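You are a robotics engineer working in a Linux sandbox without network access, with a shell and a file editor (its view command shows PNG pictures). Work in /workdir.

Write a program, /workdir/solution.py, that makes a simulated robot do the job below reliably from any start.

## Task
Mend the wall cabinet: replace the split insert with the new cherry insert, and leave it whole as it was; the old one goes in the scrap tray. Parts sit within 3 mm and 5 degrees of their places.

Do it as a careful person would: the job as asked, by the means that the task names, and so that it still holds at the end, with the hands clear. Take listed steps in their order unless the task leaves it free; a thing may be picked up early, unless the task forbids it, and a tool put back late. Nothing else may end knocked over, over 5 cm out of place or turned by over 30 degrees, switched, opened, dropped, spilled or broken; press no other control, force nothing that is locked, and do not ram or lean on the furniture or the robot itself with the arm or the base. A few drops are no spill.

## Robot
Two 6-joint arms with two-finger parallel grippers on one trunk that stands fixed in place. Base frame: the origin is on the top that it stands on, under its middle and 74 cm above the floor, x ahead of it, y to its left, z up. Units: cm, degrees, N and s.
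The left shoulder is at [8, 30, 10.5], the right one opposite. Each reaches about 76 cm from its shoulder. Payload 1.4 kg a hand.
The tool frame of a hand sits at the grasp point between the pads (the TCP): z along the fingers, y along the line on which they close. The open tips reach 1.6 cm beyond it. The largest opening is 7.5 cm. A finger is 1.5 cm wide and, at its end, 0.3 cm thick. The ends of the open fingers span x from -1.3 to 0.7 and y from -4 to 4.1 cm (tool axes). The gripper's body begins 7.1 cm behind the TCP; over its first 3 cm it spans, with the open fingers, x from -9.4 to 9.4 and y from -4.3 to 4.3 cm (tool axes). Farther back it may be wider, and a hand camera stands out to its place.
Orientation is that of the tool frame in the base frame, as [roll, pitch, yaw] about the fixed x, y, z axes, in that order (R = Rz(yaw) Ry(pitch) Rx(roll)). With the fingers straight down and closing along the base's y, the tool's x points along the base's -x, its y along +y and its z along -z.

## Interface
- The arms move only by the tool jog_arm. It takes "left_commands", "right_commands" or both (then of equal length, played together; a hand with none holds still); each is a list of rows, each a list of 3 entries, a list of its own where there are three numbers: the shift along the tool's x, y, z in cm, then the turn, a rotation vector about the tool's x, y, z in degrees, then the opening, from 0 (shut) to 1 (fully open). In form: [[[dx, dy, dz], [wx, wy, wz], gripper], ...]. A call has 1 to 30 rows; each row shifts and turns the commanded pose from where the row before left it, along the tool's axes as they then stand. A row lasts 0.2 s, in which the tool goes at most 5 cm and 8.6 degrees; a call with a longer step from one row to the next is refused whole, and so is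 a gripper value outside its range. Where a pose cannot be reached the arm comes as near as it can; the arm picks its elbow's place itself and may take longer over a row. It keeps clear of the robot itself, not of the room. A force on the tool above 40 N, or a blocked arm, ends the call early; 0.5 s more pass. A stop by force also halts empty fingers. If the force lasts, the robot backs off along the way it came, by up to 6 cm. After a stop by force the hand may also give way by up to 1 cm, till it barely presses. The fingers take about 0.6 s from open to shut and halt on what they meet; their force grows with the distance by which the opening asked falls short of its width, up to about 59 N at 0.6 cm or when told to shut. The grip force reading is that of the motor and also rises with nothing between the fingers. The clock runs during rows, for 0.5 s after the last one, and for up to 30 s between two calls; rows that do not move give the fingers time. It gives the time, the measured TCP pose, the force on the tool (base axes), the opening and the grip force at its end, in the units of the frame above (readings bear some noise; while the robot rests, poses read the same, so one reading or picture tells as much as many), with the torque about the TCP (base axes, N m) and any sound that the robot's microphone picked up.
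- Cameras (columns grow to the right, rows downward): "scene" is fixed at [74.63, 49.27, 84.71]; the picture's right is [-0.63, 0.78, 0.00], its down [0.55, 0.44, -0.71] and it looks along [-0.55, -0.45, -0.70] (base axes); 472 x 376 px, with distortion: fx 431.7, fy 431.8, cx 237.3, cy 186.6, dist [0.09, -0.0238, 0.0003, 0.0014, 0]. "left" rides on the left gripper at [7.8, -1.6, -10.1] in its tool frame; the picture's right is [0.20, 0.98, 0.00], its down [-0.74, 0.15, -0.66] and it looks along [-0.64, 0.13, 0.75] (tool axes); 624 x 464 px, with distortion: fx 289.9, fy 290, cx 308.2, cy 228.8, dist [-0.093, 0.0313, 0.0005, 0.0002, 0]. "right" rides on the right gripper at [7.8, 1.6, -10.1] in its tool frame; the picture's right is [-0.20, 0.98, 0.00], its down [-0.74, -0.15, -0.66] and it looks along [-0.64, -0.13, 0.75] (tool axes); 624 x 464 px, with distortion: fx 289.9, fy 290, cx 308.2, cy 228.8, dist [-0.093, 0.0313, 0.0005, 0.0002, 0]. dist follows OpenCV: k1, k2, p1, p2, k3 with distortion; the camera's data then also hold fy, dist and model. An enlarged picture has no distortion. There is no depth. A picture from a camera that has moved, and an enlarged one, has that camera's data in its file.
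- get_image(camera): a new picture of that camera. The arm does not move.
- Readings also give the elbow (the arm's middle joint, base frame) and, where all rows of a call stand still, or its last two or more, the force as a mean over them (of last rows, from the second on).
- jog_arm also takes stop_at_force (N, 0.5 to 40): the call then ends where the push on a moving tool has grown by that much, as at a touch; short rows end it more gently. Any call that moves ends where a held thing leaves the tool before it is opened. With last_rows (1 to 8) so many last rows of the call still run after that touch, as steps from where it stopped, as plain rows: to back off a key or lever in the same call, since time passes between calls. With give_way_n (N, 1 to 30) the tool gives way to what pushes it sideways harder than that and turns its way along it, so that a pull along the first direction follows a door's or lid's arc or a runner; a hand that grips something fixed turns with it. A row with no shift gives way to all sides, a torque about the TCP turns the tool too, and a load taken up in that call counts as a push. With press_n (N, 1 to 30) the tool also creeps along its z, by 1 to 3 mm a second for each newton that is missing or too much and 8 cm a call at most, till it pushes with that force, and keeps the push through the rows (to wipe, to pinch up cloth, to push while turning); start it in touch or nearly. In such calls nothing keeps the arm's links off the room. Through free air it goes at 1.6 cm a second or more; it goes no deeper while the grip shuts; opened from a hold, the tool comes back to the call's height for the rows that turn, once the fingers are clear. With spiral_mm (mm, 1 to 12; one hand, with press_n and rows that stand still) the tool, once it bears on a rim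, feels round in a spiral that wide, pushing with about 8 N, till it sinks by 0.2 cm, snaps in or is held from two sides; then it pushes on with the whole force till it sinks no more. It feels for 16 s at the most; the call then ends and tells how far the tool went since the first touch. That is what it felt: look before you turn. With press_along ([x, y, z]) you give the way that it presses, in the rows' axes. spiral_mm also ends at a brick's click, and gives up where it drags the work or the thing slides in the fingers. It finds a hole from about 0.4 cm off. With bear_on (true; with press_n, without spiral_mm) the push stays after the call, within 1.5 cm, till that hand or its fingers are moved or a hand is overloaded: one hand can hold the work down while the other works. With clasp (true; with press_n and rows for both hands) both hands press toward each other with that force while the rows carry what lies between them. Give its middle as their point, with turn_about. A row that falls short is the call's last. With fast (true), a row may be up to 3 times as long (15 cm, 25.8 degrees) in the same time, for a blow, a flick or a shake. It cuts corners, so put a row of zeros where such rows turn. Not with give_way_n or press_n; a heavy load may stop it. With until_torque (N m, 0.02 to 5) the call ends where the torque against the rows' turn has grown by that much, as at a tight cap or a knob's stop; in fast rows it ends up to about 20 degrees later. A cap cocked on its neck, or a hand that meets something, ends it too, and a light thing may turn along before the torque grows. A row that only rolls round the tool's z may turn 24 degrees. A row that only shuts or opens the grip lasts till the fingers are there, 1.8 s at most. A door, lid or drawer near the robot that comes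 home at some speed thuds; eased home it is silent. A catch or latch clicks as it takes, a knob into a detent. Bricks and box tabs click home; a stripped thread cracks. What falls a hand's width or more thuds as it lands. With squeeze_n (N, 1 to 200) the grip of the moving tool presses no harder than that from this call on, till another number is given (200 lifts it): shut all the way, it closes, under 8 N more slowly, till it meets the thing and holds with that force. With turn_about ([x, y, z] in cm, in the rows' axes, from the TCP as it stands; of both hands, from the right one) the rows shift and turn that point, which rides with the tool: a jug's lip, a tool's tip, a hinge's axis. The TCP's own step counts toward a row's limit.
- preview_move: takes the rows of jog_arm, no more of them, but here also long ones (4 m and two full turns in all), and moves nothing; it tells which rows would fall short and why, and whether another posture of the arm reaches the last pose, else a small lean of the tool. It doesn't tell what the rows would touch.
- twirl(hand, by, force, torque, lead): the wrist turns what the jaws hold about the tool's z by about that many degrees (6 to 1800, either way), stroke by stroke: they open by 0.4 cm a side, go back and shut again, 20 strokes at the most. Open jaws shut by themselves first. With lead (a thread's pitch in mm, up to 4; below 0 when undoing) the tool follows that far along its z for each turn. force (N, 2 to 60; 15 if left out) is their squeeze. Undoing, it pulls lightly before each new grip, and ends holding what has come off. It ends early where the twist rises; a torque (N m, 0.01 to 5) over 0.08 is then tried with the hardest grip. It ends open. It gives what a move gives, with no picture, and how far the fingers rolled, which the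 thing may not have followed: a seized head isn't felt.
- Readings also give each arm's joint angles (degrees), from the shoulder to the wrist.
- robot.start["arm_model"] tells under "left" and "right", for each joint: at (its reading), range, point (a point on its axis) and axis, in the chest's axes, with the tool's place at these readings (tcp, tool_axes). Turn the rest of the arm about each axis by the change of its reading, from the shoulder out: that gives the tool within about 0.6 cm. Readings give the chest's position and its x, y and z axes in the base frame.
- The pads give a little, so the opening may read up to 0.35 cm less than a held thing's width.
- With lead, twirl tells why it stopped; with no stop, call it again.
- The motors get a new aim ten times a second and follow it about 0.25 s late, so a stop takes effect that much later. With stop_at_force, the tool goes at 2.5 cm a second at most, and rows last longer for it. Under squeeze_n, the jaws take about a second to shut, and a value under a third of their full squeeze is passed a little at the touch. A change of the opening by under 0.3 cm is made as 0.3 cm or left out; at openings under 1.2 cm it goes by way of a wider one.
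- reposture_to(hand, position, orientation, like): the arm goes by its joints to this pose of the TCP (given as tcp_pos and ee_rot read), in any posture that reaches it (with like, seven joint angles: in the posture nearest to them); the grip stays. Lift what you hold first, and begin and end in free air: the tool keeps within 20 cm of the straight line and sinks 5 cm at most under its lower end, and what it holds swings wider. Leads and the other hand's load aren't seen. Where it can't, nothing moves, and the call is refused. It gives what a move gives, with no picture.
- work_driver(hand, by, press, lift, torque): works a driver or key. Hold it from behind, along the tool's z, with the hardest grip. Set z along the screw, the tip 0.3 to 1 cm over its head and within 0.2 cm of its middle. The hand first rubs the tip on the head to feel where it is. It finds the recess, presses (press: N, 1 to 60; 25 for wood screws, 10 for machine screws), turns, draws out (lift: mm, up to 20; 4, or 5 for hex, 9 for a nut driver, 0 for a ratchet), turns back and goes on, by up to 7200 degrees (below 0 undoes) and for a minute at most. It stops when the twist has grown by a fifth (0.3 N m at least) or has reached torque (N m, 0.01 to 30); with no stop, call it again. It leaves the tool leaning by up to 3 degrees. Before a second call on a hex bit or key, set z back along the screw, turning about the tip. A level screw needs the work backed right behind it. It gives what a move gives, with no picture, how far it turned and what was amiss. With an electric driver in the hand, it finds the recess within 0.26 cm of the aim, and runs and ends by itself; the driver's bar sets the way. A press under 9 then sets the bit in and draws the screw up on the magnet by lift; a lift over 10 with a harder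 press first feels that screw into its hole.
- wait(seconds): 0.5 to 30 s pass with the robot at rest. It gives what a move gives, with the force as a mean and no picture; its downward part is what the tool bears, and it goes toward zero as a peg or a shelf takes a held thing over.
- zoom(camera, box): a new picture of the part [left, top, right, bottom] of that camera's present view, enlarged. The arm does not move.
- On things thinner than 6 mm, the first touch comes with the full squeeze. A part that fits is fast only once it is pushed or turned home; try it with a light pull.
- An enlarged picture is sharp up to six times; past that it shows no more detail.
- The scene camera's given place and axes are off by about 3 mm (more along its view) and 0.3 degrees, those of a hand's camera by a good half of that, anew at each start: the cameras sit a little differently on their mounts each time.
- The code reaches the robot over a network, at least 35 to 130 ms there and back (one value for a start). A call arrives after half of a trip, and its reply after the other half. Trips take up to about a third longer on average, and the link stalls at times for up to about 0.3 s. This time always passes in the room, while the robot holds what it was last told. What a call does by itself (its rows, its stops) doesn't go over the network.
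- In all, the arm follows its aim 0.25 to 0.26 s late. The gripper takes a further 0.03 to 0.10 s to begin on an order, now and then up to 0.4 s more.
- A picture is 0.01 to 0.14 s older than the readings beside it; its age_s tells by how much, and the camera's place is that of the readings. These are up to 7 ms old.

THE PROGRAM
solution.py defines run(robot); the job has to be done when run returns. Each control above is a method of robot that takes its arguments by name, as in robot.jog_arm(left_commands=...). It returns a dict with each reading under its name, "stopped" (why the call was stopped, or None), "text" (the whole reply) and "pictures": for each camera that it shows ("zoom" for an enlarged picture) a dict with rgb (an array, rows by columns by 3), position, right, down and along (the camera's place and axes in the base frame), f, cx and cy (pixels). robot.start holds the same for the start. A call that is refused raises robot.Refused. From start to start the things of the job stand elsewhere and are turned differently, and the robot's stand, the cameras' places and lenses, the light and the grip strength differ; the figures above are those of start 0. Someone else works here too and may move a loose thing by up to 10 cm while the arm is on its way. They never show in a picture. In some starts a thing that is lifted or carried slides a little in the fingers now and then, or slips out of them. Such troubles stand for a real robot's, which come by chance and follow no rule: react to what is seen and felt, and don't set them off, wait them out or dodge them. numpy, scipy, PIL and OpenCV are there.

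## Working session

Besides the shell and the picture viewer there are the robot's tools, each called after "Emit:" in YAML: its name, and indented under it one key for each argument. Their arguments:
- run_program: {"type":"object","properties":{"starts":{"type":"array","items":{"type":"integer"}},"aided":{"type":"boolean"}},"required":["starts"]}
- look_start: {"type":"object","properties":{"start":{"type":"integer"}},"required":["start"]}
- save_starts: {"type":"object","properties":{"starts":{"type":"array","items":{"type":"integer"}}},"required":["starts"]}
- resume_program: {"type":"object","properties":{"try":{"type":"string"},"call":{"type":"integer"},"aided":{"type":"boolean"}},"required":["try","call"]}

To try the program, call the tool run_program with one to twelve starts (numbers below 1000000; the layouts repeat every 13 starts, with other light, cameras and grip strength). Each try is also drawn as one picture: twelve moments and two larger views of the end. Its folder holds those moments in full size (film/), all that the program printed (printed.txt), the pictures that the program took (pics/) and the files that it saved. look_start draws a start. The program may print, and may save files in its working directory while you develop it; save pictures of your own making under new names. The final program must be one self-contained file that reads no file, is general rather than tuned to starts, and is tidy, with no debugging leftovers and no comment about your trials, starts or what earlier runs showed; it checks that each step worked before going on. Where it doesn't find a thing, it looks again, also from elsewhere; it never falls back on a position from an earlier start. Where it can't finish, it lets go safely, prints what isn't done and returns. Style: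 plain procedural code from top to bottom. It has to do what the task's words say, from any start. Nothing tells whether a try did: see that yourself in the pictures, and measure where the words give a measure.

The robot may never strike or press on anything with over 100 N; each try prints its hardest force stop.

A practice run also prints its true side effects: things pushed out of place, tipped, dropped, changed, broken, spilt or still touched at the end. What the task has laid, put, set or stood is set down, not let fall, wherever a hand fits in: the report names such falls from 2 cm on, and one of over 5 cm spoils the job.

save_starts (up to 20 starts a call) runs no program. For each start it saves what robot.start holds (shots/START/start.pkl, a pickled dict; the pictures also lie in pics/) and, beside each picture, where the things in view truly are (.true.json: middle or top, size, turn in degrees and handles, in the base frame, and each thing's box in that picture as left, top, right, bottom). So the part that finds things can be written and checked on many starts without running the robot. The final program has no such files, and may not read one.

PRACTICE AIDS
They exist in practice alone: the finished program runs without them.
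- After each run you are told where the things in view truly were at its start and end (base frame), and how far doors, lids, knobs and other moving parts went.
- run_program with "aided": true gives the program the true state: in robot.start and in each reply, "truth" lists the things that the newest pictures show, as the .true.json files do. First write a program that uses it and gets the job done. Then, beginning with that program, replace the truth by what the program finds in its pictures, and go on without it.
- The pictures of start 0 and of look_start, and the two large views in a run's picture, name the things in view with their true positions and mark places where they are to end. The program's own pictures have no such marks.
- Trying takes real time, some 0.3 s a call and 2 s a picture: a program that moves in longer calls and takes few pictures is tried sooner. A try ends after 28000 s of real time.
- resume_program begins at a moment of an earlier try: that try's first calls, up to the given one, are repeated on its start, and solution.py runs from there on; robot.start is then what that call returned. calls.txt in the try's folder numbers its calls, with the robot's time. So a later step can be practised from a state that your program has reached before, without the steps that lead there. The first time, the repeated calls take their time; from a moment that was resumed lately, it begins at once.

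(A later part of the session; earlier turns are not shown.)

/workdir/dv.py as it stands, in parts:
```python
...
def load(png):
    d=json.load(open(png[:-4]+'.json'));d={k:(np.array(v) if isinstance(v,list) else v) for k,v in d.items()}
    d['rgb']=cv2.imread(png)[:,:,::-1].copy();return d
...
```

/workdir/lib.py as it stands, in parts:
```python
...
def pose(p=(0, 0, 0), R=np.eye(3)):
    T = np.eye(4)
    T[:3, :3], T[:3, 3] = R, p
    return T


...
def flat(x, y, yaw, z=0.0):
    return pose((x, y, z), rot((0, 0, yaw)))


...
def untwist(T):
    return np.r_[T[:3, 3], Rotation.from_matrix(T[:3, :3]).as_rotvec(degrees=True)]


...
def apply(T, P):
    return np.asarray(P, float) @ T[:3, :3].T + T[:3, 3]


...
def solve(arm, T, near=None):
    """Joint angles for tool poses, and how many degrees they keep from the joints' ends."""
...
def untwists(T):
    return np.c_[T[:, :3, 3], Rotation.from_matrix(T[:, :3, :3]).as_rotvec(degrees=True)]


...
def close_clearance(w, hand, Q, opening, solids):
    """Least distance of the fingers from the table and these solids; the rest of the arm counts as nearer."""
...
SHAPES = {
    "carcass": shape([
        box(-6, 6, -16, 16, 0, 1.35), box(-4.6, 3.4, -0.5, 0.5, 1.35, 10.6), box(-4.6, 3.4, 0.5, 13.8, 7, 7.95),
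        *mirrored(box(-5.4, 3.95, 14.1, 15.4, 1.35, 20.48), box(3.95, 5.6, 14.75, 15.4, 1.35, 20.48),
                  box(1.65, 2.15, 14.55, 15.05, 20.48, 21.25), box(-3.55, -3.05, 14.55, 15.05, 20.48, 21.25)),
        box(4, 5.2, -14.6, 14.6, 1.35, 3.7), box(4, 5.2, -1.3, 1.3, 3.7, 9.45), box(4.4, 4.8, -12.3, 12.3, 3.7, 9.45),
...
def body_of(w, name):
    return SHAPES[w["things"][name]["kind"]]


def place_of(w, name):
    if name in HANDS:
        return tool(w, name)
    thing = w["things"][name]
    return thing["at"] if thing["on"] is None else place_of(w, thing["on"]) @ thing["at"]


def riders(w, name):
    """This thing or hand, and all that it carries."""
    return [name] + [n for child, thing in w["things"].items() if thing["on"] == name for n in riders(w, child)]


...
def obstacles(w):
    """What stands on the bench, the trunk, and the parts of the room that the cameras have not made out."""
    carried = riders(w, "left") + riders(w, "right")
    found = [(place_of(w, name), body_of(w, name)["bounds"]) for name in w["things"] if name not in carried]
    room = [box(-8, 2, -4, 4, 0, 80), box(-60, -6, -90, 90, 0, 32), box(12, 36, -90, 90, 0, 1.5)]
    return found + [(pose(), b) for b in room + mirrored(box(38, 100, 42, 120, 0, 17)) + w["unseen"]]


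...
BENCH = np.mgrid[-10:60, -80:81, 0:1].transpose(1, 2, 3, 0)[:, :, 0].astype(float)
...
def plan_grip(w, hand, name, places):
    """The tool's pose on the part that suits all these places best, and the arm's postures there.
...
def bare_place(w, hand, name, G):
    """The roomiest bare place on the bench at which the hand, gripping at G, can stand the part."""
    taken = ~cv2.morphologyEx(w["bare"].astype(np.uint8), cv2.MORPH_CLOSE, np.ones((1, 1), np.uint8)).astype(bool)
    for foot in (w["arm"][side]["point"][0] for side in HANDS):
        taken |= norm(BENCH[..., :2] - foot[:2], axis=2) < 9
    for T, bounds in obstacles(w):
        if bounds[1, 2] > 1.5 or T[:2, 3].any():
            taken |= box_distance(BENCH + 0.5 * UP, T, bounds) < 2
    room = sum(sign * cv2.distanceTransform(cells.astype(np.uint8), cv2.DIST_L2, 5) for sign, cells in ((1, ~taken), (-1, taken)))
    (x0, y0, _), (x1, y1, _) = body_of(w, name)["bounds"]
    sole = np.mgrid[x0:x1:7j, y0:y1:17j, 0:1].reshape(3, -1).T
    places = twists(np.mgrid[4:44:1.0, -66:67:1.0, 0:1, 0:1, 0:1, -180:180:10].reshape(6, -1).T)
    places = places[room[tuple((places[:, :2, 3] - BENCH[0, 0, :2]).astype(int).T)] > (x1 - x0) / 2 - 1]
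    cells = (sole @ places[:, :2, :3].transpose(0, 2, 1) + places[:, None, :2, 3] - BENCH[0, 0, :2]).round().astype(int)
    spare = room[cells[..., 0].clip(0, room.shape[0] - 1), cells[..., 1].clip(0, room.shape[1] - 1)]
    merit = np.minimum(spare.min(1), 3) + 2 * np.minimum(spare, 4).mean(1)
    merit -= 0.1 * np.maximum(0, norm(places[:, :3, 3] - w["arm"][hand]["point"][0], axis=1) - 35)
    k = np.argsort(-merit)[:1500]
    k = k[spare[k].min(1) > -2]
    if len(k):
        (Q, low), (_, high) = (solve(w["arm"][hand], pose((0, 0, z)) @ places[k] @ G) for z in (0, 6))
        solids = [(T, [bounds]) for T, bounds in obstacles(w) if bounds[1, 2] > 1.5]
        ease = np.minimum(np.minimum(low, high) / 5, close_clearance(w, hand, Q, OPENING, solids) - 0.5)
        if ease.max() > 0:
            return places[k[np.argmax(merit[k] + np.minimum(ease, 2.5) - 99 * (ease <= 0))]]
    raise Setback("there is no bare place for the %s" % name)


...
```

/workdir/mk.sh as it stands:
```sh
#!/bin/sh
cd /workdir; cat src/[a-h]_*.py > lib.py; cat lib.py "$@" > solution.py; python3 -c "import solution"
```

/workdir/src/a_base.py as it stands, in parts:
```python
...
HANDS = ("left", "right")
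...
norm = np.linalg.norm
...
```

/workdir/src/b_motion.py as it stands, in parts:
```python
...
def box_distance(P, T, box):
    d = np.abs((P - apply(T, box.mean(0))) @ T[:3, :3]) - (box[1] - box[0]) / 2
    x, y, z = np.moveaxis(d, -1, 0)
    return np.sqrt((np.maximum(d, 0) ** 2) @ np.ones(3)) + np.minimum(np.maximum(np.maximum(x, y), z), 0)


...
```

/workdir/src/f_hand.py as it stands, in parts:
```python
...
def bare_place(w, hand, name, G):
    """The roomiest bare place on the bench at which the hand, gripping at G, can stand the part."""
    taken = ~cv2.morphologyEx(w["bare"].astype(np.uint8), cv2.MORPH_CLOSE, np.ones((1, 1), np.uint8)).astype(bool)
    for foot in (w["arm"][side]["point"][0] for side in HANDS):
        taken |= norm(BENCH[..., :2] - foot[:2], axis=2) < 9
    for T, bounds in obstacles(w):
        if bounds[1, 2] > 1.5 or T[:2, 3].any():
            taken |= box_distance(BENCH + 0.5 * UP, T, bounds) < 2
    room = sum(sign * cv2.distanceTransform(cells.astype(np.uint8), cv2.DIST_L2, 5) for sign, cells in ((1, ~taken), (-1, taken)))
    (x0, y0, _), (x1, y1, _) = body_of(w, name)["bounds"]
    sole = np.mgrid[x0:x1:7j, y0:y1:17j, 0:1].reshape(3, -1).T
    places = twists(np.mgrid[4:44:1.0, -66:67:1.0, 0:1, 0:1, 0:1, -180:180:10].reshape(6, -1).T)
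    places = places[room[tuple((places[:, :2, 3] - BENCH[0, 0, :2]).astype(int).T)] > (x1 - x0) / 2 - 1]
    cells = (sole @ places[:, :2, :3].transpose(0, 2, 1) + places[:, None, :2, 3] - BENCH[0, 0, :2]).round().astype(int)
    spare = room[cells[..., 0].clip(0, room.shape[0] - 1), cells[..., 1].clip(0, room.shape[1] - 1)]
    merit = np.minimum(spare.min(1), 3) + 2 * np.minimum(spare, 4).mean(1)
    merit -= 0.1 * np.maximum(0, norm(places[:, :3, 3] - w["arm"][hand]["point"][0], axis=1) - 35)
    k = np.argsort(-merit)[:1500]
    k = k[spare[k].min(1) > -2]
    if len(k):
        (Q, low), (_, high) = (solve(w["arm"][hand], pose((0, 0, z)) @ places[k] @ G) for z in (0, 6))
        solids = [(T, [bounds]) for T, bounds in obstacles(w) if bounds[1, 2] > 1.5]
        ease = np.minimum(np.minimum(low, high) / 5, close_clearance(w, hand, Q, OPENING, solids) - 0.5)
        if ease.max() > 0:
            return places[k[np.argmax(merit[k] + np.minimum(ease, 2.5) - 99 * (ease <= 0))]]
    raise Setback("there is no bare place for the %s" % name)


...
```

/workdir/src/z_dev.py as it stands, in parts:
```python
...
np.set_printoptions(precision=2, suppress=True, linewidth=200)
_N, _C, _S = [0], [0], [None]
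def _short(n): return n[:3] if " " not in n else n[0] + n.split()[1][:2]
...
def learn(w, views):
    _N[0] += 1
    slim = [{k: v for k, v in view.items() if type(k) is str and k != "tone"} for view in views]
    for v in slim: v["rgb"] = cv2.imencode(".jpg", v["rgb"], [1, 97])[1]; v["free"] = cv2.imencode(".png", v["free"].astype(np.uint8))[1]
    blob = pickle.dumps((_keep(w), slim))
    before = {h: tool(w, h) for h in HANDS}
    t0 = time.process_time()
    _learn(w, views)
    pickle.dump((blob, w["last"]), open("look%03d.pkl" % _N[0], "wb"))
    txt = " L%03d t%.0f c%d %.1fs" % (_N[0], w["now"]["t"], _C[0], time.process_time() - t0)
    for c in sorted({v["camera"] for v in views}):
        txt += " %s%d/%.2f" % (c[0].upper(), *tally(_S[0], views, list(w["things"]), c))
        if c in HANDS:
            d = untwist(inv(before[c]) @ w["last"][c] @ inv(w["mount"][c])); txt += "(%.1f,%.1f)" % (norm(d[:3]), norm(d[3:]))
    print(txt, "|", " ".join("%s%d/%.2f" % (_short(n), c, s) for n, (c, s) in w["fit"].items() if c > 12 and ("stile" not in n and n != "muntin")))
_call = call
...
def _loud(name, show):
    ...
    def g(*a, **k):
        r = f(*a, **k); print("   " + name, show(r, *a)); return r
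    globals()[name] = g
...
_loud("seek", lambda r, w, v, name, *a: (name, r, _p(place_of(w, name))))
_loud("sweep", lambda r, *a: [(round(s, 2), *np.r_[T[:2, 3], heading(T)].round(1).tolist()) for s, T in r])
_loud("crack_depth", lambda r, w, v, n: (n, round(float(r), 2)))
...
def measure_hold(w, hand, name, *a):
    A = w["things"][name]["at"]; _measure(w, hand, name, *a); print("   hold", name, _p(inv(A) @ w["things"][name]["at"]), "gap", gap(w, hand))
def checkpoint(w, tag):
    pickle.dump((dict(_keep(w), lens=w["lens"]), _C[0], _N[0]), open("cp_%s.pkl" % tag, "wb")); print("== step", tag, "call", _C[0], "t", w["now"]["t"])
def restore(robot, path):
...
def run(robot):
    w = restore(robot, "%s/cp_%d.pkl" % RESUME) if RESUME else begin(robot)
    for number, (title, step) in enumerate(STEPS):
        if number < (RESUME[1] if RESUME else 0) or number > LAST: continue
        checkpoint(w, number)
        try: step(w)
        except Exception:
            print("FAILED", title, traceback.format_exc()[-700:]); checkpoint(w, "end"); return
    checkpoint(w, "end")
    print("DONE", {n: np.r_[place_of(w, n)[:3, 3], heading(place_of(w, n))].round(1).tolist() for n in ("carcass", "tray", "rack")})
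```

Emit:
run_program:
  starts: [0,8,102]

```text
start 0: the program ran to its end; ended at 66 s after 21 calls; force stops 0; side effects: none; picture: runs/015_start0/film.png
truly, at the start (base frame, cm): wall cabinet carcass middle [18.6, -2.9, 10.7], turned 97.0 degrees; long rail middle [23.2, -2.4, 2.2], turned 97.0 degrees; long rail middle [23.2, -2.4, 19.6], turned 97.0 degrees; tenoned rail middle [23.2, -2.4, 10.9], turned 97.0 degrees; long stile middle [24.8, -15.5, 10.9], turned -83.0 degrees; short muntin middle [23.2, -2.4, 6.6], turned 97.0 degrees; long stile middle [21.6, 10.7, 10.9], turned 97.0 degrees; short muntin middle [23.2, -2.4, 15.2], turned 97.0 degrees; cherry insert middle [24.0, -8.9, 6.5], turned 97.0 degrees; cherry insert middle [22.4, 4.1, 6.5], turned 97.0 degrees; cherry insert middle [24.0, -8.9, 15.1], turned 97.0 degrees; cherry insert middle [29.0, 22.2, 3.7], turned 90.0 degrees; cabinet top board middle [18.6, -2.9, 22.4], turned 97.0 degrees; split insert middle [22.4, 4.1, 15.1], turned 97.0 degrees; scrap tray top [21.7, 36.5, 0.4], turned 90.0 degrees; scrap tray middle [21.7, 36.5, 1.1], turned 90.0 degrees
truly, at the end (base frame, cm): wall cabinet carcass middle [18.6, -2.9, 10.7], turned 97.0 degrees; long rail middle [23.2, -2.4, 2.2], turned 97.0 degrees; long rail middle [23.2, -2.4, 19.6], turned 97.0 degrees; tenoned rail middle [23.2, -2.4, 10.9], turned 97.0 degrees; long stile middle [24.8, -15.5, 10.9], turned -83.0 degrees; short muntin middle [23.2, -2.4, 6.6], turned 97.0 degrees; long stile middle [21.6, 10.7, 10.9], turned 97.0 degrees; short muntin middle [23.2, -2.4, 15.2], turned 97.0 degrees; cherry insert middle [24.0, -8.9, 6.5], turned 97.0 degrees; cherry insert middle [22.4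, 4.1, 6.5], turned 97.0 degrees; cherry insert middle [24.0, -8.9, 15.1], turned 97.0 degrees; cherry insert middle [29.0, 22.2, 3.7], turned 90.0 degrees; cabinet top board middle [18.6, -2.9, 22.4], turned 97.0 degrees; split insert middle [22.4, 4.1, 15.1], turned 97.0 degrees; scrap tray top [21.7, 36.5, 0.4], turned 90.0 degrees; scrap tray middle [21.7, 36.5, 1.1], turned 90.0 degrees
== step 0 call 0 t 0.0
   sweep [(np.float64(1.0), 18.9, -3.5, 7.4), (np.float64(0.75), 18.5, -0.5, 6.9), (np.float64(0.71), 20.1, -3.1, 0.2)]
 L001 t0 c2 0.9s S1322/0.83 | car554/0.88 boa501/0.74 rai78/0.95
   seek ('carcass', np.True_, array([18.81, -3.4 ,  0.  , -0.  , -0.  ,  7.14]))
 L002 t26 c9 4.4s L991/0.78(0.7,1.6) R1048/0.82(0.6,1.4) S919/0.86 | car1458/0.85 boa893/0.70 rai136/0.96
   crack_depth ('left insert', 0.99)
   crack_depth ('right insert', 0.08)
 L003 t39 c14 3.0s L858/0.79(0.3,0.7) R864/0.77(0.1,0.6) S1119/0.84 | car1390/0.86 boa1098/0.71 rai50/0.98
   crack_depth ('left insert', 0.92)
   crack_depth ('right insert', 0.06)
 L004 t66 c21 2.1s L69/0.88(0.2,0.2) R147/0.89(0.3,0.4) S557/0.80 | car485/0.84 boa191/0.78 rai25/0.95
   sweep [(np.float64(1.39), 21.6, 21.8, 0.0), (np.float64(1.17), 26.6, 21.8, 0.0), (np.float64(1.11), 21.6, 21.9, 6.8)]
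 L005 t66 c21 1.6s L531/0.77(0.5,0.4) R147/0.89(0.0,0.1) S748/0.80 | car486/0.83 boa191/0.78 rai25/0.95 rac652/0.78
   seek ('rack', np.True_, array([21.64, 21.62,  0.  , -0.  ,  0.  ,  0.59]))
   sweep [(np.float64(1.13), 21.9, 36.1, -89.3), (np.float64(1.13), 21.9, 36.2, 89.2), (np.float64(0.95), 21.8, 36.2, -83.2)]
 L006 t66 c21 2.0s L697/0.72(0.1,0.2) R148/0.89(0.0,0.0) S887/0.81 | car486/0.83 boa191/0.78 rai25/0.95 rac652/0.77 tra304/0.69
   seek ('tray', np.True_, array([ 21.8 ,  36.08,   0.  ,   0.  ,  -0.  , -89.7 ]))
   find_new_insert (np.True_, array([ 7.49,  0.02,  0.3 , -0.  , -0.71, -0.12]))
== step end call 21 t 66.0
DONE {'carcass': [18.8, -3.4, 0.0, 7.1], 'tray': [21.8, 36.1, 0.0, -89.7], 'rack': [21.6, 21.6, 0.0, 0.6]}

start 8: the program ran to its end; ended at 67 s after 21 calls; force stops 0; side effects: none; picture: runs/015_start8/film.png
truly, at the start (base frame, cm): wall cabinet carcass middle [17.7, -0.5, 10.7], turned 67.0 degrees; long rail middle [21.9, -2.3, 2.2], turned 67.0 degrees; tenoned rail middle [21.9, -2.3, 10.9], turned 67.0 degrees; long stile middle [16.6, -14.4, 10.9], turned -113.0 degrees; short muntin middle [21.9, -2.3, 6.6], turned 67.0 degrees; long stile middle [27.1, 9.8, 10.9], turned 67.0 degrees; short muntin middle [21.9, -2.3, 15.2], turned 67.0 degrees; cherry insert middle [19.3, -8.3, 6.5], turned 67.0 degrees; cherry insert middle [24.5, 3.7, 6.5], turned 67.0 degrees; cherry insert middle [19.3, -8.3, 15.1], turned 67.0 degrees; cherry insert middle [34.0, 27.2, 3.7], turned 90.0 degrees; cabinet top board middle [17.7, -0.5, 22.4], turned 67.0 degrees; split insert middle [24.5, 3.7, 15.1], turned 67.0 degrees; scrap tray top [26.7, 41.5, 0.4], turned 90.0 degrees; scrap tray middle [26.7, 41.5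, 1.1], turned 90.0 degrees; cotton rag middle [62.0, -68.5, 14.3], its own corners [[74.4, -55.6, 14.1], [50.3, -55.8, 14.2], [49.8, -81.3, 14.1], [74.5, -81.4, 14.2]], 96% lying open
truly, at the end (base frame, cm): wall cabinet carcass middle [17.7, -0.5, 10.7], turned 67.0 degrees; long rail middle [21.9, -2.3, 2.2], turned 67.0 degrees; tenoned rail middle [21.9, -2.3, 10.9], turned 67.0 degrees; long stile middle [16.6, -14.4, 10.9], turned -113.0 degrees; short muntin middle [21.9, -2.3, 6.6], turned 67.0 degrees; long stile middle [27.1, 9.8, 10.9], turned 67.0 degrees; short muntin middle [21.9, -2.3, 15.2], turned 67.0 degrees; cherry insert middle [19.3, -8.3, 6.5], turned 67.0 degrees; cherry insert middle [24.5, 3.7, 6.5], turned 67.0 degrees; cherry insert middle [19.3, -8.3, 15.1], turned 67.0 degrees; cherry insert middle [34.0, 27.2, 3.7], turned 90.0 degrees; cabinet top board middle [17.7, -0.5, 22.4], turned 67.0 degrees; split insert middle [24.5, 3.7, 15.1], turned 67.0 degrees; scrap tray top [26.7, 41.5, 0.4], turned 90.0 degrees; scrap tray middle [26.7, 41.5, 1.1], turned 90.0 degrees; duster middle [20.0, 68.9, 1.9], its own corners [[8.6, 65.3, 0.1], [18.1, 68.7, 0.1], [29.8, 80.0, 0.1], [21.6, 61.1, 0.1]], 27% lying open
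== step 0 call 0 t 0.0
   sweep [(np.float64(1.1), 18.1, -0.2, -23.1), (np.float64(0.9), 34.4, 11.5, -0.2), (np.float64(0.83), 19.0, -0.4, -27.8)]
 L001 t0 c2 0.9s S1015/0.86 | car470/0.86 boa469/0.88
   seek ('carcass', np.True_, array([ 17.93,  -0.29,   0.  ,   0.  ,  -0.  , -23.43]))
 L002 t27 c9 4.3s L1075/0.70(0.9,3.5) R870/0.70(1.5,6.3) S634/0.86 | car1163/0.70 boa943/0.77 rai101/0.83
   crack_depth ('left insert', 0.89)
   crack_depth ('right insert', 0.07)
 L003 t41 c14 2.8s L387/0.74(0.5,0.6) R974/0.74(0.7,0.8) S780/0.85 | car1023/0.77 boa901/0.79 rai54/0.80
   crack_depth ('left insert', 0.5)
   crack_depth ('right insert', 0.12)
 L004 t67 c21 2.1s L91/0.81(0.2,0.6) R145/0.70(0.4,0.3) S327/0.89 | car383/0.81 boa151/0.88
   sweep [(np.float64(1.38), 26.8, 27.4, -0.0), (np.float64(1.15), 31.6, 27.2, -0.0), (np.float64(1.11), 26.9, 27.6, -6.8)]
 L005 t67 c21 1.6s L529/0.75(0.4,0.1) R144/0.70(0.1,0.1) S459/0.87 | car383/0.80 boa151/0.87 rac567/0.77
   seek ('rack', np.True_, array([26.71, 27.3 ,  0.  , -0.  ,  0.  , -0.17]))
   sweep [(np.float64(1.31), 27.0, 41.5, -89.3), (np.float64(1.28), 27.0, 41.5, 89.2), (np.float64(1.14), 27.0, 41.5, -83.2)]
 L006 t67 c21 2.0s L754/0.72(0.1,0.0) R144/0.70(0.1,0.1) S545/0.87 | car383/0.80 boa151/0.86 rac567/0.77 tra311/0.71
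   seek ('tray', np.True_, array([26.89, 41.61,  0.  , -0.  ,  0.  , 89.83]))
   find_new_insert (np.True_, array([ 7.5 , -0.02,  0.3 ,  0.01, -0.46,  0.14]))
== step end call 21 t 66.9
DONE {'carcass': [17.9, -0.3, 0.0, -23.4], 'tray': [26.9, 41.6, 0.0, 89.8], 'rack': [26.7, 27.3, 0.0, -0.2]}

start 102: the program ran to its end; ended at 62 s after 21 calls; force stops 0; side effects: none; picture: runs/015_start102/film.png
truly, at the start (base frame, cm): wall cabinet carcass middle [15.8, 2.7, 10.7], turned 79.0 degrees; long rail middle [20.3, 1.8, 2.2], turned 79.0 degrees; long rail middle [20.3, 1.8, 19.6], turned 79.0 degrees; tenoned rail middle [20.3, 1.8, 10.9], turned 79.0 degrees; short muntin middle [20.3, 1.8, 6.6], turned 79.0 degrees; long stile middle [22.9, 14.8, 10.9], turned 79.0 degrees; short muntin middle [20.3, 1.8, 15.2], turned 79.0 degrees; cherry insert middle [19.0, -4.6, 6.5], turned 79.0 degrees; cherry insert middle [21.6, 8.2, 6.5], turned 79.0 degrees; cherry insert middle [19.0, -4.6, 15.1], turned 79.0 degrees; cherry insert middle [34.0, 27.2, 3.7], turned 90.0 degrees; cabinet top board middle [15.8, 2.7, 22.4], turned 79.0 degrees; split insert middle [21.6, 8.2, 15.1], turned 79.0 degrees; scrap tray top [26.7, 41.5, 0.4], turned 90.0 degrees; scrap tray middle [26.7, 41.5, 1.1], turned 90.0 degrees; cotton rag middle [62.0, -68.5, 14.3], its own corners [[74.4, -55.6, 14.1], [50.3, -55.8, 14.2], [49.8, -81.3, 14.1], [74.5, -81.4, 14.2]], 96% lying open
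truly, at the end (base frame, cm): wall cabinet carcass middle [15.8, 2.7, 10.7], turned 79.0 degrees; long rail middle [20.3, 1.8, 2.2], turned 79.0 degrees; long rail middle [20.3, 1.8, 19.6], turned 79.0 degrees; tenoned rail middle [20.3, 1.8, 10.9], turned 79.0 degrees; long stile middle [17.7, -11.1, 10.9], turned -101.0 degrees; short muntin middle [20.3, 1.8, 6.6], turned 79.0 degrees; long stile middle [22.9, 14.8, 10.9], turned 79.0 degrees; short muntin middle [20.3, 1.8, 15.2], turned 79.0 degrees; cherry insert middle [19.0, -4.6, 6.5], turned 79.0 degrees; cherry insert middle [21.6, 8.2, 6.5], turned 79.0 degrees; cherry insert middle [19.0, -4.6, 15.1], turned 79.0 degrees; cherry insert middle [34.0, 27.2, 3.7], turned 90.0 degrees; cabinet top board middle [15.8, 2.7, 22.4], turned 79.0 degrees; split insert middle [21.6, 8.2, 15.1], turned 79.0 degrees; scrap tray top [26.7, 41.5, 0.4], turned 90.0 degrees; scrap tray middle [26.7, 41.5, 1.1], turned 90.0 degrees
== step 0 call 0 t 0.0
   sweep [(np.float64(0.77), 15.8, 3.5, -10.8), (np.float64(0.66), 16.4, 4.5, -4.5), (np.float64(0.64), 16.4, 5.9, -14.8)]
 L001 t0 c2 0.9s S868/0.79 | car322/0.80 boa348/0.72 rai56/0.97
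   seek ('carcass', np.True_, array([ 15.8 ,   3.27,  -0.  ,   0.  ,   0.  , -11.39]))
 L002 t23 c9 4.5s L888/0.73(0.7,1.4) R1079/0.70(2.5,5.9) S1079/0.79 | car1327/0.78 boa1132/0.66 rai169/0.91
   crack_depth ('left insert', 0.91)
   crack_depth ('right insert', 0.11)
 L003 t36 c14 3.0s L850/0.69(0.3,0.6) R912/0.68(0.4,0.4) S1097/0.80 | car1367/0.74 boa1077/0.68 rai95/0.89
   crack_depth ('left insert', 0.94)
   crack_depth ('right insert', 0.1)
 L004 t61 c21 2.1s L125/0.79(0.1,0.3) R86/0.76(0.7,1.2) S396/0.77 | car404/0.77 boa131/0.76 rai20/0.90
   sweep [(np.float64(1.26), 26.5, 27.6, -0.4), (np.float64(1.16), 31.5, 27.6, 0.0), (np.float64(1.03), 26.5, 27.9, 6.8)]
 L005 t61 c21 1.6s L540/0.57(0.1,0.2) R86/0.76(0.0,0.0) S482/0.78 | car405/0.77 boa131/0.76 rai20/0.90 rac500/0.56
   seek ('rack', np.True_, array([26.41, 27.52,  0.  , -0.  ,  0.  , -0.15]))
   sweep [(np.float64(1.18), 26.8, 42.1, 89.2), (np.float64(1.15), 26.9, 42.1, -90.0), (np.float64(1.01), 26.8, 42.1, 83.2)]
 L006 t61 c21 2.1s L752/0.59(0.2,0.2) R86/0.76(0.0,0.0) S560/0.76 | car404/0.77 boa131/0.76 rai20/0.90 rac499/0.54 tra290/0.68
   seek ('tray', np.True_, array([ 26.97,  42.18,  -0.  ,  -0.  ,  -0.  , -90.08]))
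   find_new_insert (np.True_, array([ 7.51,  0.02,  0.3 , -0.01,  0.52, -0.25]))
== step end call 21 t 61.4
DONE {'carcass': [15.8, 3.3, 0.0, -11.4], 'tray': [27.0, 42.2, -0.0, -90.1], 'rack': [26.4, 27.5, 0.0, -0.1]}
```

```bash
cd /workdir && python3 - <<'EOF'
s=open('src/z_dev.py').read()
s=s.replace('''_N, _C, _S =''','''import builtins
def log(*a):
    with open("log.txt", "a") as f: builtins.print(*a, file=f)
def print(*a):
    builtins.print(*a); log(*a)
_N, _C, _S =''')
for k in ('print(txt','print("   " + name','print("   hold"','print("== step"'): s=s.replace(k,'log'+k[5:])
s=s.replace('(round(s, 2), *np','(round(float(s), 2), *np').replace('[:150]','[:110]')
s=s.replace('''print("DONE", {n''','''print("DONE"); log({n''')
open('src/z_dev.py','w').write(s)
EOF
./mk.sh src/z_dev.py; cat > /tmp/t.py <<'EOF'
import sys;sys.path.insert(0,'/workdir')
import pickle,time,cv2,numpy as np
from lib import *
ims=[]
for r in sys.argv[1:]:
    w=pickle.load(open(f'/workdir/runs/{r}/cp_end.pkl','rb'))[0]
    t=time.time();G=plan_grip(w,'right','board',[place_of(w,'board')])[0];t1=time.time()
    T=bare_place(w,'right','board',G);print(untwist(T).round(1),t1-t,time.time()-t1)
    im=cv2.cvtColor(cv2.resize(w['bare'].astype(np.uint8)*200,None,fx=6,fy=6,interpolation=cv2.INTER_NEAREST),cv2.COLOR_GRAY2BGR)
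    P=apply(T,[(-6,-16,0),(6,-16,0),(6,16,0),(-6,16,0)])-BENCH[0,0]
    cv2.polylines(im,[(P[:,1::-1]*6+3).astype(np.int32)],True,(0,0,255),1);ims.append(im)
cv2.imwrite('/workdir/v/m.png',np.vstack(ims))
EOF
python3 /tmp/t.py 015_start0 015_start8 015_start102
```

```text
[ 16. -55.   0.   0.   0. -90.] 0.056096792221069336 0.21202325820922852
[ 16. -48.   0.   0.   0. -90.] 0.05620431900024414 0.2314777374267578
[ 31. -14.   0.   0.   0.   0.] 0.05288267135620117 0.1981649398803711
```

View /workdir/v/m.png

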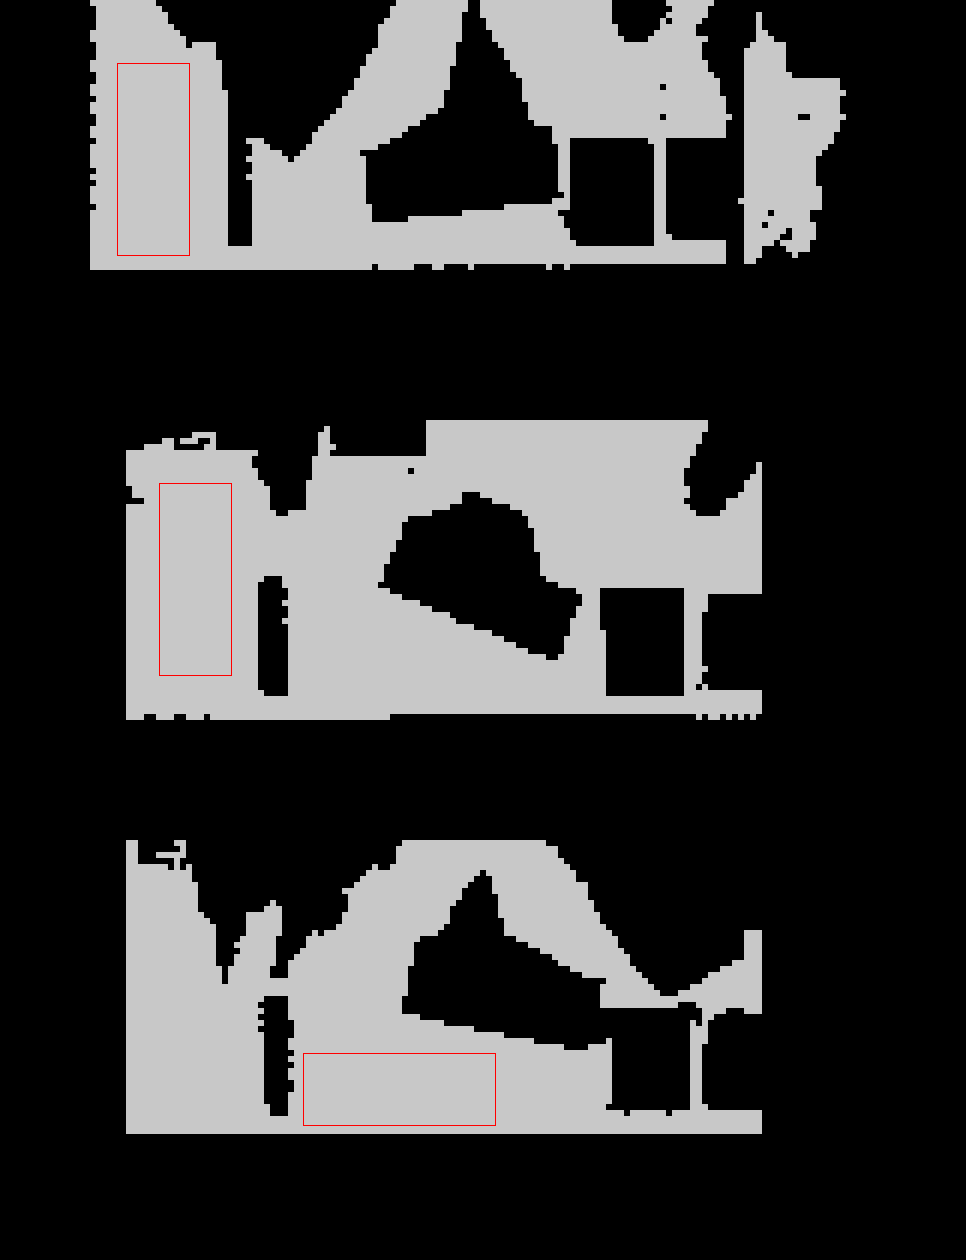

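```bash
cd /workdir && cat > /tmp/t2.py <<'EOF'
import sys;sys.path.insert(0,'/workdir')
import pickle,time,cv2,numpy as np
from lib import *
np.set_printoptions(precision=1,suppress=True,linewidth=200)
for r in sys.argv[1:]:
    w=pickle.load(open(f'/workdir/runs/{r}/cp_end.pkl','rb'))[0]
    G=plan_grip(w,'right','board',[place_of(w,'board')])[0];print(r,G[:3,3],np.degrees(np.arccos(-G[2,2])))
    solids = [(T, [bounds]) for T, bounds in obstacles(w) if bounds[1, 2] > 1.5]
    for y in(-48,-52,-55):
      for a in (-80,-90,-100):
        P=np.array([flat(x,y,a) for x in (12,15,18,21,24)])
        Q,m=solve(w['arm']['right'],P@G);print(y,a,m,solve(w['arm']['right'],pose((0,0,6))@P@G)[1],close_clearance(w,'right',Q,3.5,solids),Q[2])
EOF
python3 /tmp/t2.py 015_start8 015_start102
```

```text
015_start8 [4.6 0.  2.8] 48.00000000000001
-48 -80 [14.5 24.6 26.9 27.4 28.6] [10.8 17.7 25.  27.4 28.6] [1.4 1.4 1.4 1.4 1.4] [-78.6   0.5 131.8  48.4  44.9 -83.3]
-48 -90 [25.  27.  27.8 29.4 31.7] [17.7 25.4 27.8 29.5 31.8] [1.4 1.4 1.4 1.4 1.4] [-80.1  -5.8 138.   39.4  45.8 -71.1]
-48 -100 [27.  27.9 30.  30.  30.2] [24.9 28.  30.1 33.1 36.5] [1.4 1.4 1.4 1.4 1.4] [-81.1 -12.3 144.2  30.9  48.  -58.8]
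-52 -80 [15.2 23.8 26.9 27.1 27.9] [10.6 16.8 23.3 27.2 28. ] [1.4 1.4 1.4 1.4 1.4] [-80.1   9.1 122.3  51.   44.9 -85.5]
-52 -90 [26.3 27.  27.5 28.8 30.5] [18.9 25.9 27.6 28.8 30.6] [1.4 1.4 1.4 1.4 1.4] [-81.5   3.2 129.1  40.8  45.5 -73.1]
-52 -100 [27.1 27.9 29.6 31.9 34.7] [27.1 28.  29.7 32.  34.8] [1.4 1.4 1.4 1.4 1.4] [-82.5  -2.7 135.8  30.9  47.6 -60.6]
-55 -80 [15.5 23.3 26.9 27.  27.6] [ 9.6 15.4 21.4 27.  27.6] [1.4 1.4 1.4 1.4 1.4] [-81.   15.2 114.5  53.5  44.9 -86.8]
-55 -90 [27.  27.  27.4 28.4 29.9] [18.8 25.3 27.5 28.5 30. ] [1.4 1.4 1.4 1.4 1.4] [-82.3   9.5 121.8  42.6  45.4 -74.2]
-55 -100 [27.1 27.9 29.4 31.4 33.8] [27.2 28.  29.5 31.5 33.9] [1.4 1.4 1.4 1.4 1.4] [-83.2   3.8 129.   31.8  47.4 -61.6]
015_start102 [4.6 0.  2.8] 48.00000000000001
-48 -80 [-1.9  7.5 17.6 24.6 25.2] [-1.8  7.7 17.8 24.6 25.2] [1.4 1.4 1.4 1.4 1.4] [ -85.3    2.6  129.    48.9   42.9 -100.4]
-48 -90 [ 7.7 18.2 24.7 25.5 27.3] [ 7.9 18.5 24.7 25.6 27.3] [1.4 1.4 1.4 1.4 1.4] [-87.4  -3.4 134.8  40.3  42.7 -88.6]
-48 -100 [18.2 24.7 25.8 27.9 31. ] [18.5 24.7 25.8 28.  31. ] [1.4 1.4 1.4 1.4 1.4] [-88.9  -9.9 140.8  31.8  43.8 -76.4]
-52 -80 [-0.2  8.  16.7 24.6 24.9] [-0.1  8.2 16.9 24.6 24.9] [1.4 1.4 1.4 1.4 1.4] [ -86.    11.   119.5   50.7   43.  -101.3]
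-52 -90 [10.2 19.3 24.7 25.3 26.6] [10.4 19.5 24.7 25.3 26.6] [1.4 1.4 1.4 1.4 1.4] [-87.7   5.3 126.   40.9  42.7 -89.2]
-52 -100 [21.6 24.8 25.7 27.5 29.9] [21.8 24.8 25.8 27.5 29.9] [1.4 1.4 1.4 1.4 1.4] [-89.1  -0.7 132.6  30.9  43.7 -76.6]
-55 -80 [ 0.8  8.3 16.1 24.1 24.7] [ 1.   8.4 16.3 24.3 24.8] [1.4 1.4 1.4 1.4 1.4] [ -86.3   17.1  111.7   52.8   43.  -101.9]
-55 -90 [11.7 20.  24.7 25.2 26.2] [11.9 20.1 24.7 25.2 26.3] [1.4 1.4 1.4 1.4 1.4] [-88.   11.5 118.7  42.2  42.7 -89.5]
-55 -100 [23.6 24.8 25.7 27.2 29.3] [23.7 24.8 25.7 27.3 29.3] [1.4 1.4 1.4 1.4 1.4] [-89.2   5.7 125.9  31.3  43.7 -76.8]
```

```bash
cd /workdir && cat > /tmp/t2.py <<'EOF'
import sys;sys.path.insert(0,'/workdir')
import pickle,time,cv2,numpy as np,inspect,lib
from lib import *
np.set_printoptions(precision=1,suppress=True,linewidth=200)
src=inspect.getsource(bare_place).replace("        if ease.max() > 0:","        print(np.c_[untwists(places[k])[:,[0,1,5]],merit[k],ease,low,high][np.r_[:8,100:1500:200]]);print(w['arm'][hand]['point'][0])\n        if ease.max() > 0:")
exec(src)
w=pickle.load(open(f'/workdir/runs/015_start102/cp_end.pkl','rb'))[0]
G=plan_grip(w,'right','board',[place_of(w,'board')])[0]
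print(untwist(bare_place(w,'right','board',G)))
EOF
python3 /tmp/t2.py; python3 - <<'EOF'
import pickle,numpy as np
for n in list(range(13))+list(range(100,120)):
    s=pickle.load(open(f'/workdir/shots/{n}/start.pkl','rb'));print(n,n%13,np.round(s['arm_model']['right']['point'][0],1),s['chest position'],end=' | ')
EOF
```

```text
0 0 [  6.  -30.   -4.1] [0.01, 0.01, 10.5] | 1 1 [  6.  -30.   -4.1] [0.0, -0.01, 10.5] | 2 2 [  6.  -30.   -4.1] [-0.01, 0.01, 10.51] | 3 3 [  6.  -30.   -4.1] [-0.0, -0.0, 10.49] | 4 4 [  6.  -30.   -4.1] [-0.0, 0.0, 10.5] | 5 5 [  6.  -30.   -4.1] [0.0, 0.01, 10.5] | 6 6 [  6.  -30.   -4.1] [0.0, -0.01, 10.49] | 7 7 [  6.  -30.   -4.1] [0.0, 0.0, 10.49] | 8 8 [  6.  -30.   -4.1] [-0.0, -0.01, 10.51] | 9 9 [  6.  -30.   -4.1] [-0.01, -0.0, 10.5] | 10 10 [  6.  -30.   -4.1] [0.01, 0.01, 10.51] | 11 11 [  6.  -30.   -4.1] [0.01, -0.01, 10.52] | 12 12 [  6.  -30.   -4.1] [0.01, 0.0, 10.49] | 100 9 [  6.  -30.   -4.1] [-0.0, -0.0, 10.51] | 101 10 [  6.  -30.   -4.1] [-0.01, -0.0, 10.5] | 102 11 [  6.  -30.   -4.1] [-0.01, 0.0, 10.51] | 103 12 [  6.  -30.   -4.1] [-0.01, -0.01, 10.51] | 104 0 [  6.  -30.   -4.1] [0.0, -0.01, 10.5] | 105 1 [  6.  -30.   -4.1] [0.0, 0.0, 10.48] | 106 2 [  6.  -30.   -4.1] [0.02, -0.01, 10.49] | 107 3 [  6.  -30.   -4.1] [-0.01, 0.01, 10.49] | 108 4 [  6.  -30.   -4.1] [0.0, -0.0, 10.49] | 109 5 [  6.  -30.   -4.1] [-0.0, -0.01, 10.51] | 110 6 [  6.  -30.   -4.1] [0.01, -0.01, 10.49] | 111 7 [  6.  -30.   -4.1] [0.0, 0.0, 10.48] | 112 8 [  6.  -30.   -4.1] [-0.0, -0.0, 10.49] | 113 9 [  6.  -30.   -4.1] [-0.0, -0.01, 10.49] | 114 10 [  6.  -30.   -4.1] [0.02, 0.01, 10.5] | 115 11 [  6.  -30.   -4.1] [0.01, -0.0, 10.5] | 116 12 [  6.  -30.   -4.1] [0.02, -0.01, 10.5] | 117 0 [  6.  -30.   -4.1] [-0.01, 0.0, 10.49] |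 118 1 [  6.  -30.   -4.1] [0.0, 0.0, 10.5] | 119 2 [  6.  -30.   -4.1] [-0.0, -0.01, 10.51] | Traceback (most recent call last):
  File "/tmp/t2.py", line 9, in <module>
    print(untwist(bare_place(w,'right','board',G)))
                  ~~~~~~~~~~^^^^^^^^^^^^^^^^^^^^^
  File "<string>", line 24, in bare_place
IndexError: index 500 is out of bounds for axis 0 with size 454
```

```bash
cd /workdir && sed -i 's/np.r_\[:8,100:1500:200\]/np.r_[:8,20:450:40]/; s/print(w\[.arm.\]\[hand\]\[.point.\]\[0\])/print(room[10:50:4,18:48:2])/' /tmp/t2.py && python3 /tmp/t2.py; python3 - <<'EOF'
import pickle,numpy as np
np.set_printoptions(precision=1,suppress=True,linewidth=200)
for r in('0','8','102'):
    w=pickle.load(open(f'/workdir/runs/015_start{r}/cp_end.pkl','rb'))[0]
    for h in('left','right'): print(r,h,w['errors'][h][0])
EOF
```

```text
[[  31.   -14.     0.     9.1    0.9   25.4   25.4]
 [  31.   -14.  -180.     9.1  -19.8  -99.   -99. ]
 [  31.   -13.  -180.     8.6  -19.8  -99.   -99. ]
 [  31.   -13.     0.     8.6    0.9   25.9   25.9]
 [  29.   -13.   -10.     8.4    0.9   29.8   29.8]
 [  29.   -13.   170.     8.4  -19.8  -99.   -99. ]
 [  29.   -12.   170.     8.4  -19.8  -99.   -99. ]
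 [  29.   -12.   -10.     8.4    0.9   30.8   30.7]
 [  31.   -12.     0.     8.2    0.9   26.5   26.5]
 [  32.   -12.     0.     7.8    0.9   26.3   26.3]
 [  30.   -10.   -10.     6.3    0.9   32.4   32.3]
 [  30.   -15.   -10.     6.1    0.9   27.9   27.8]
 [  28.   -10.   -10.     6.     0.9   33.2   33.2]
 [  30.   -16.   170.     5.9  -19.8  -99.   -99. ]
 [  18.   -51.    90.     5.7  -19.8  -99.   -99. ]
 [  28.   -16.   -10.     5.5    0.9   27.4   27.3]
 [  29.    -2.   170.     5.1  -19.8  -99.   -99. ]
 [  33.    -6.  -180.     4.9  -19.8  -99.   -99. ]
 [  33.    -3.     0.     4.6    0.9   31.8   31.8]]
[[-3.  -1.   2.   4.   5.   5.   3.   1.  -2.  -3.6 -3.6 -2.2 -2.  -1.  -1. ]
 [-3.  -1.   2.   4.   6.   5.8  4.2  2.8  1.4 -1.  -2.8 -1.  -1.  -2.2 -3.6]
 [-3.  -1.   2.   4.   6.   8.   6.   4.   2.  -1.  -1.4  1.  -1.  -3.  -5. ]
 [-3.  -1.   2.   4.   6.   8.   6.4  4.4  2.8  1.   1.   2.2  1.  -2.  -3.6]
 [-3.  -1.   2.   4.   6.   8.   7.6  5.8  4.2  3.2  3.2  3.2  1.4 -1.  -2.2]
 [-3.  -1.   2.   4.   6.   8.   9.8  8.6  7.6  7.2  5.2  3.2  1.4 -1.  -2.2]
 [-3.  -1.   2.   4.   6.   8.  10.  11.6  9.6  7.6  5.8  4.   2.  -1.  -2. ]
 [-3.  -1.   2.   4.   6.   8.   9.   9.   9.   8.   6.   4.   2.  -1.  -2. ]
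 [-3.  -1.   2.   4.   5.   5.   5.   5.   5.   5.   5.   4.   2.  -1.  -2. ]
 [-3.  -1.   1.   1.   1.   1.   1.   1.   1.   1.   1.   1.4  3.   1.4  1. ]]
[ 31. -14.   0.   0.   0.   0.]
0 left [-0.5 -0.3  1.2  0.3 -0.3  0.4  0.3 -0.5 -0.2  0.3 -0.5  0.   0.   0.  -0.   0.1  0.1 -0.  -0.  -0.1 -0.  -0.  -0.1 -0. ]
0 right [ 0.2  0.2  0.2  0.4  0.2  1.3  0.5 -0.5 -0.3 -0.3 -0.7  0.  -0.  -0.  -0.1  0.2 -0.   0.   0.  -0.  -0.  -0.1 -0.  -0. ]
8 left [ 0.1  0.2  0.2  1.7  1.9 -3.5  1.2 -0.4 -0.8  0.3 -0.9 -0.   0.   0.1 -0.   0.  -0.1 -0.  -0.   0.  -0.  -0.2  0.   0. ]
8 right [-0.4  0.7  0.4 -2.5 -1.7 -5.3 -0.7 -0.1 -0.  -0.2 -1.3 -0.  -0.   0.  -0.  -0.   0.  -0.   0.  -0.  -0.   0.  -0.  -0. ]
102 left [-0.  -0.1 -0.  -2.   0.1  2.1 -0.5  0.6 -0.   0.3 -0.3  0.  -0.1 -0.  -0.  -0.1  0.1 -0.  -0.   0.1 -0.  -0.   0.1 -0. ]
102 right [-0.1  0.   1.3  4.3 -0.1  2.4  1.8  0.1 -0.  -0.1 -0.6 -0.   0.1  0.   0.   0.   0.   0.  -0.  -0.   0.  -0.  -0.   0. ]
```

```bash
cd /workdir && python3 - <<'EOF'
s=open('src/f_hand.py').read()
a=s.index('    taken = ~cv2');b=s.index('    room = sum(')
s=s[:a]+'''    taken = ~w["bare"]
    for foot in [w["arm"][side]["point"][0] for side in HANDS] + [np.zeros(3)]:
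        taken |= norm(BENCH[..., :2] - foot[:2], axis=2) < 9
    for thing in set(w["things"]) - set(riders(w, name)):
        taken |= box_distance(BENCH, place_of(w, thing), body_of(w, thing)["bounds"]) < 2
'''+s[b:]
s=s.replace('''    k = np.argsort(-merit)[:1500]''','''    merit += 0.2 * np.minimum(box_distance(places[:, :3, 3], place_of(w, "carcass"), SHAPES["carcass"]["bounds"]), 22)
    k = np.argsort(-merit)[:1500]''')
open('src/f_hand.py','w').write(s)
EOF
./mk.sh src/z_dev.py; python3 /tmp/t.py 015_start0 015_start8 015_start102
```

```text
[ 16. -55.   0.   0.   0. -90.] 0.05564737319946289 0.23742175102233887
[ 19. -48.   0.   0.   0. -90.] 0.05389857292175293 0.26871585845947266
[ 21. -52.   0.   0.   0. -90.] 0.05288839340209961 0.1909482479095459
```

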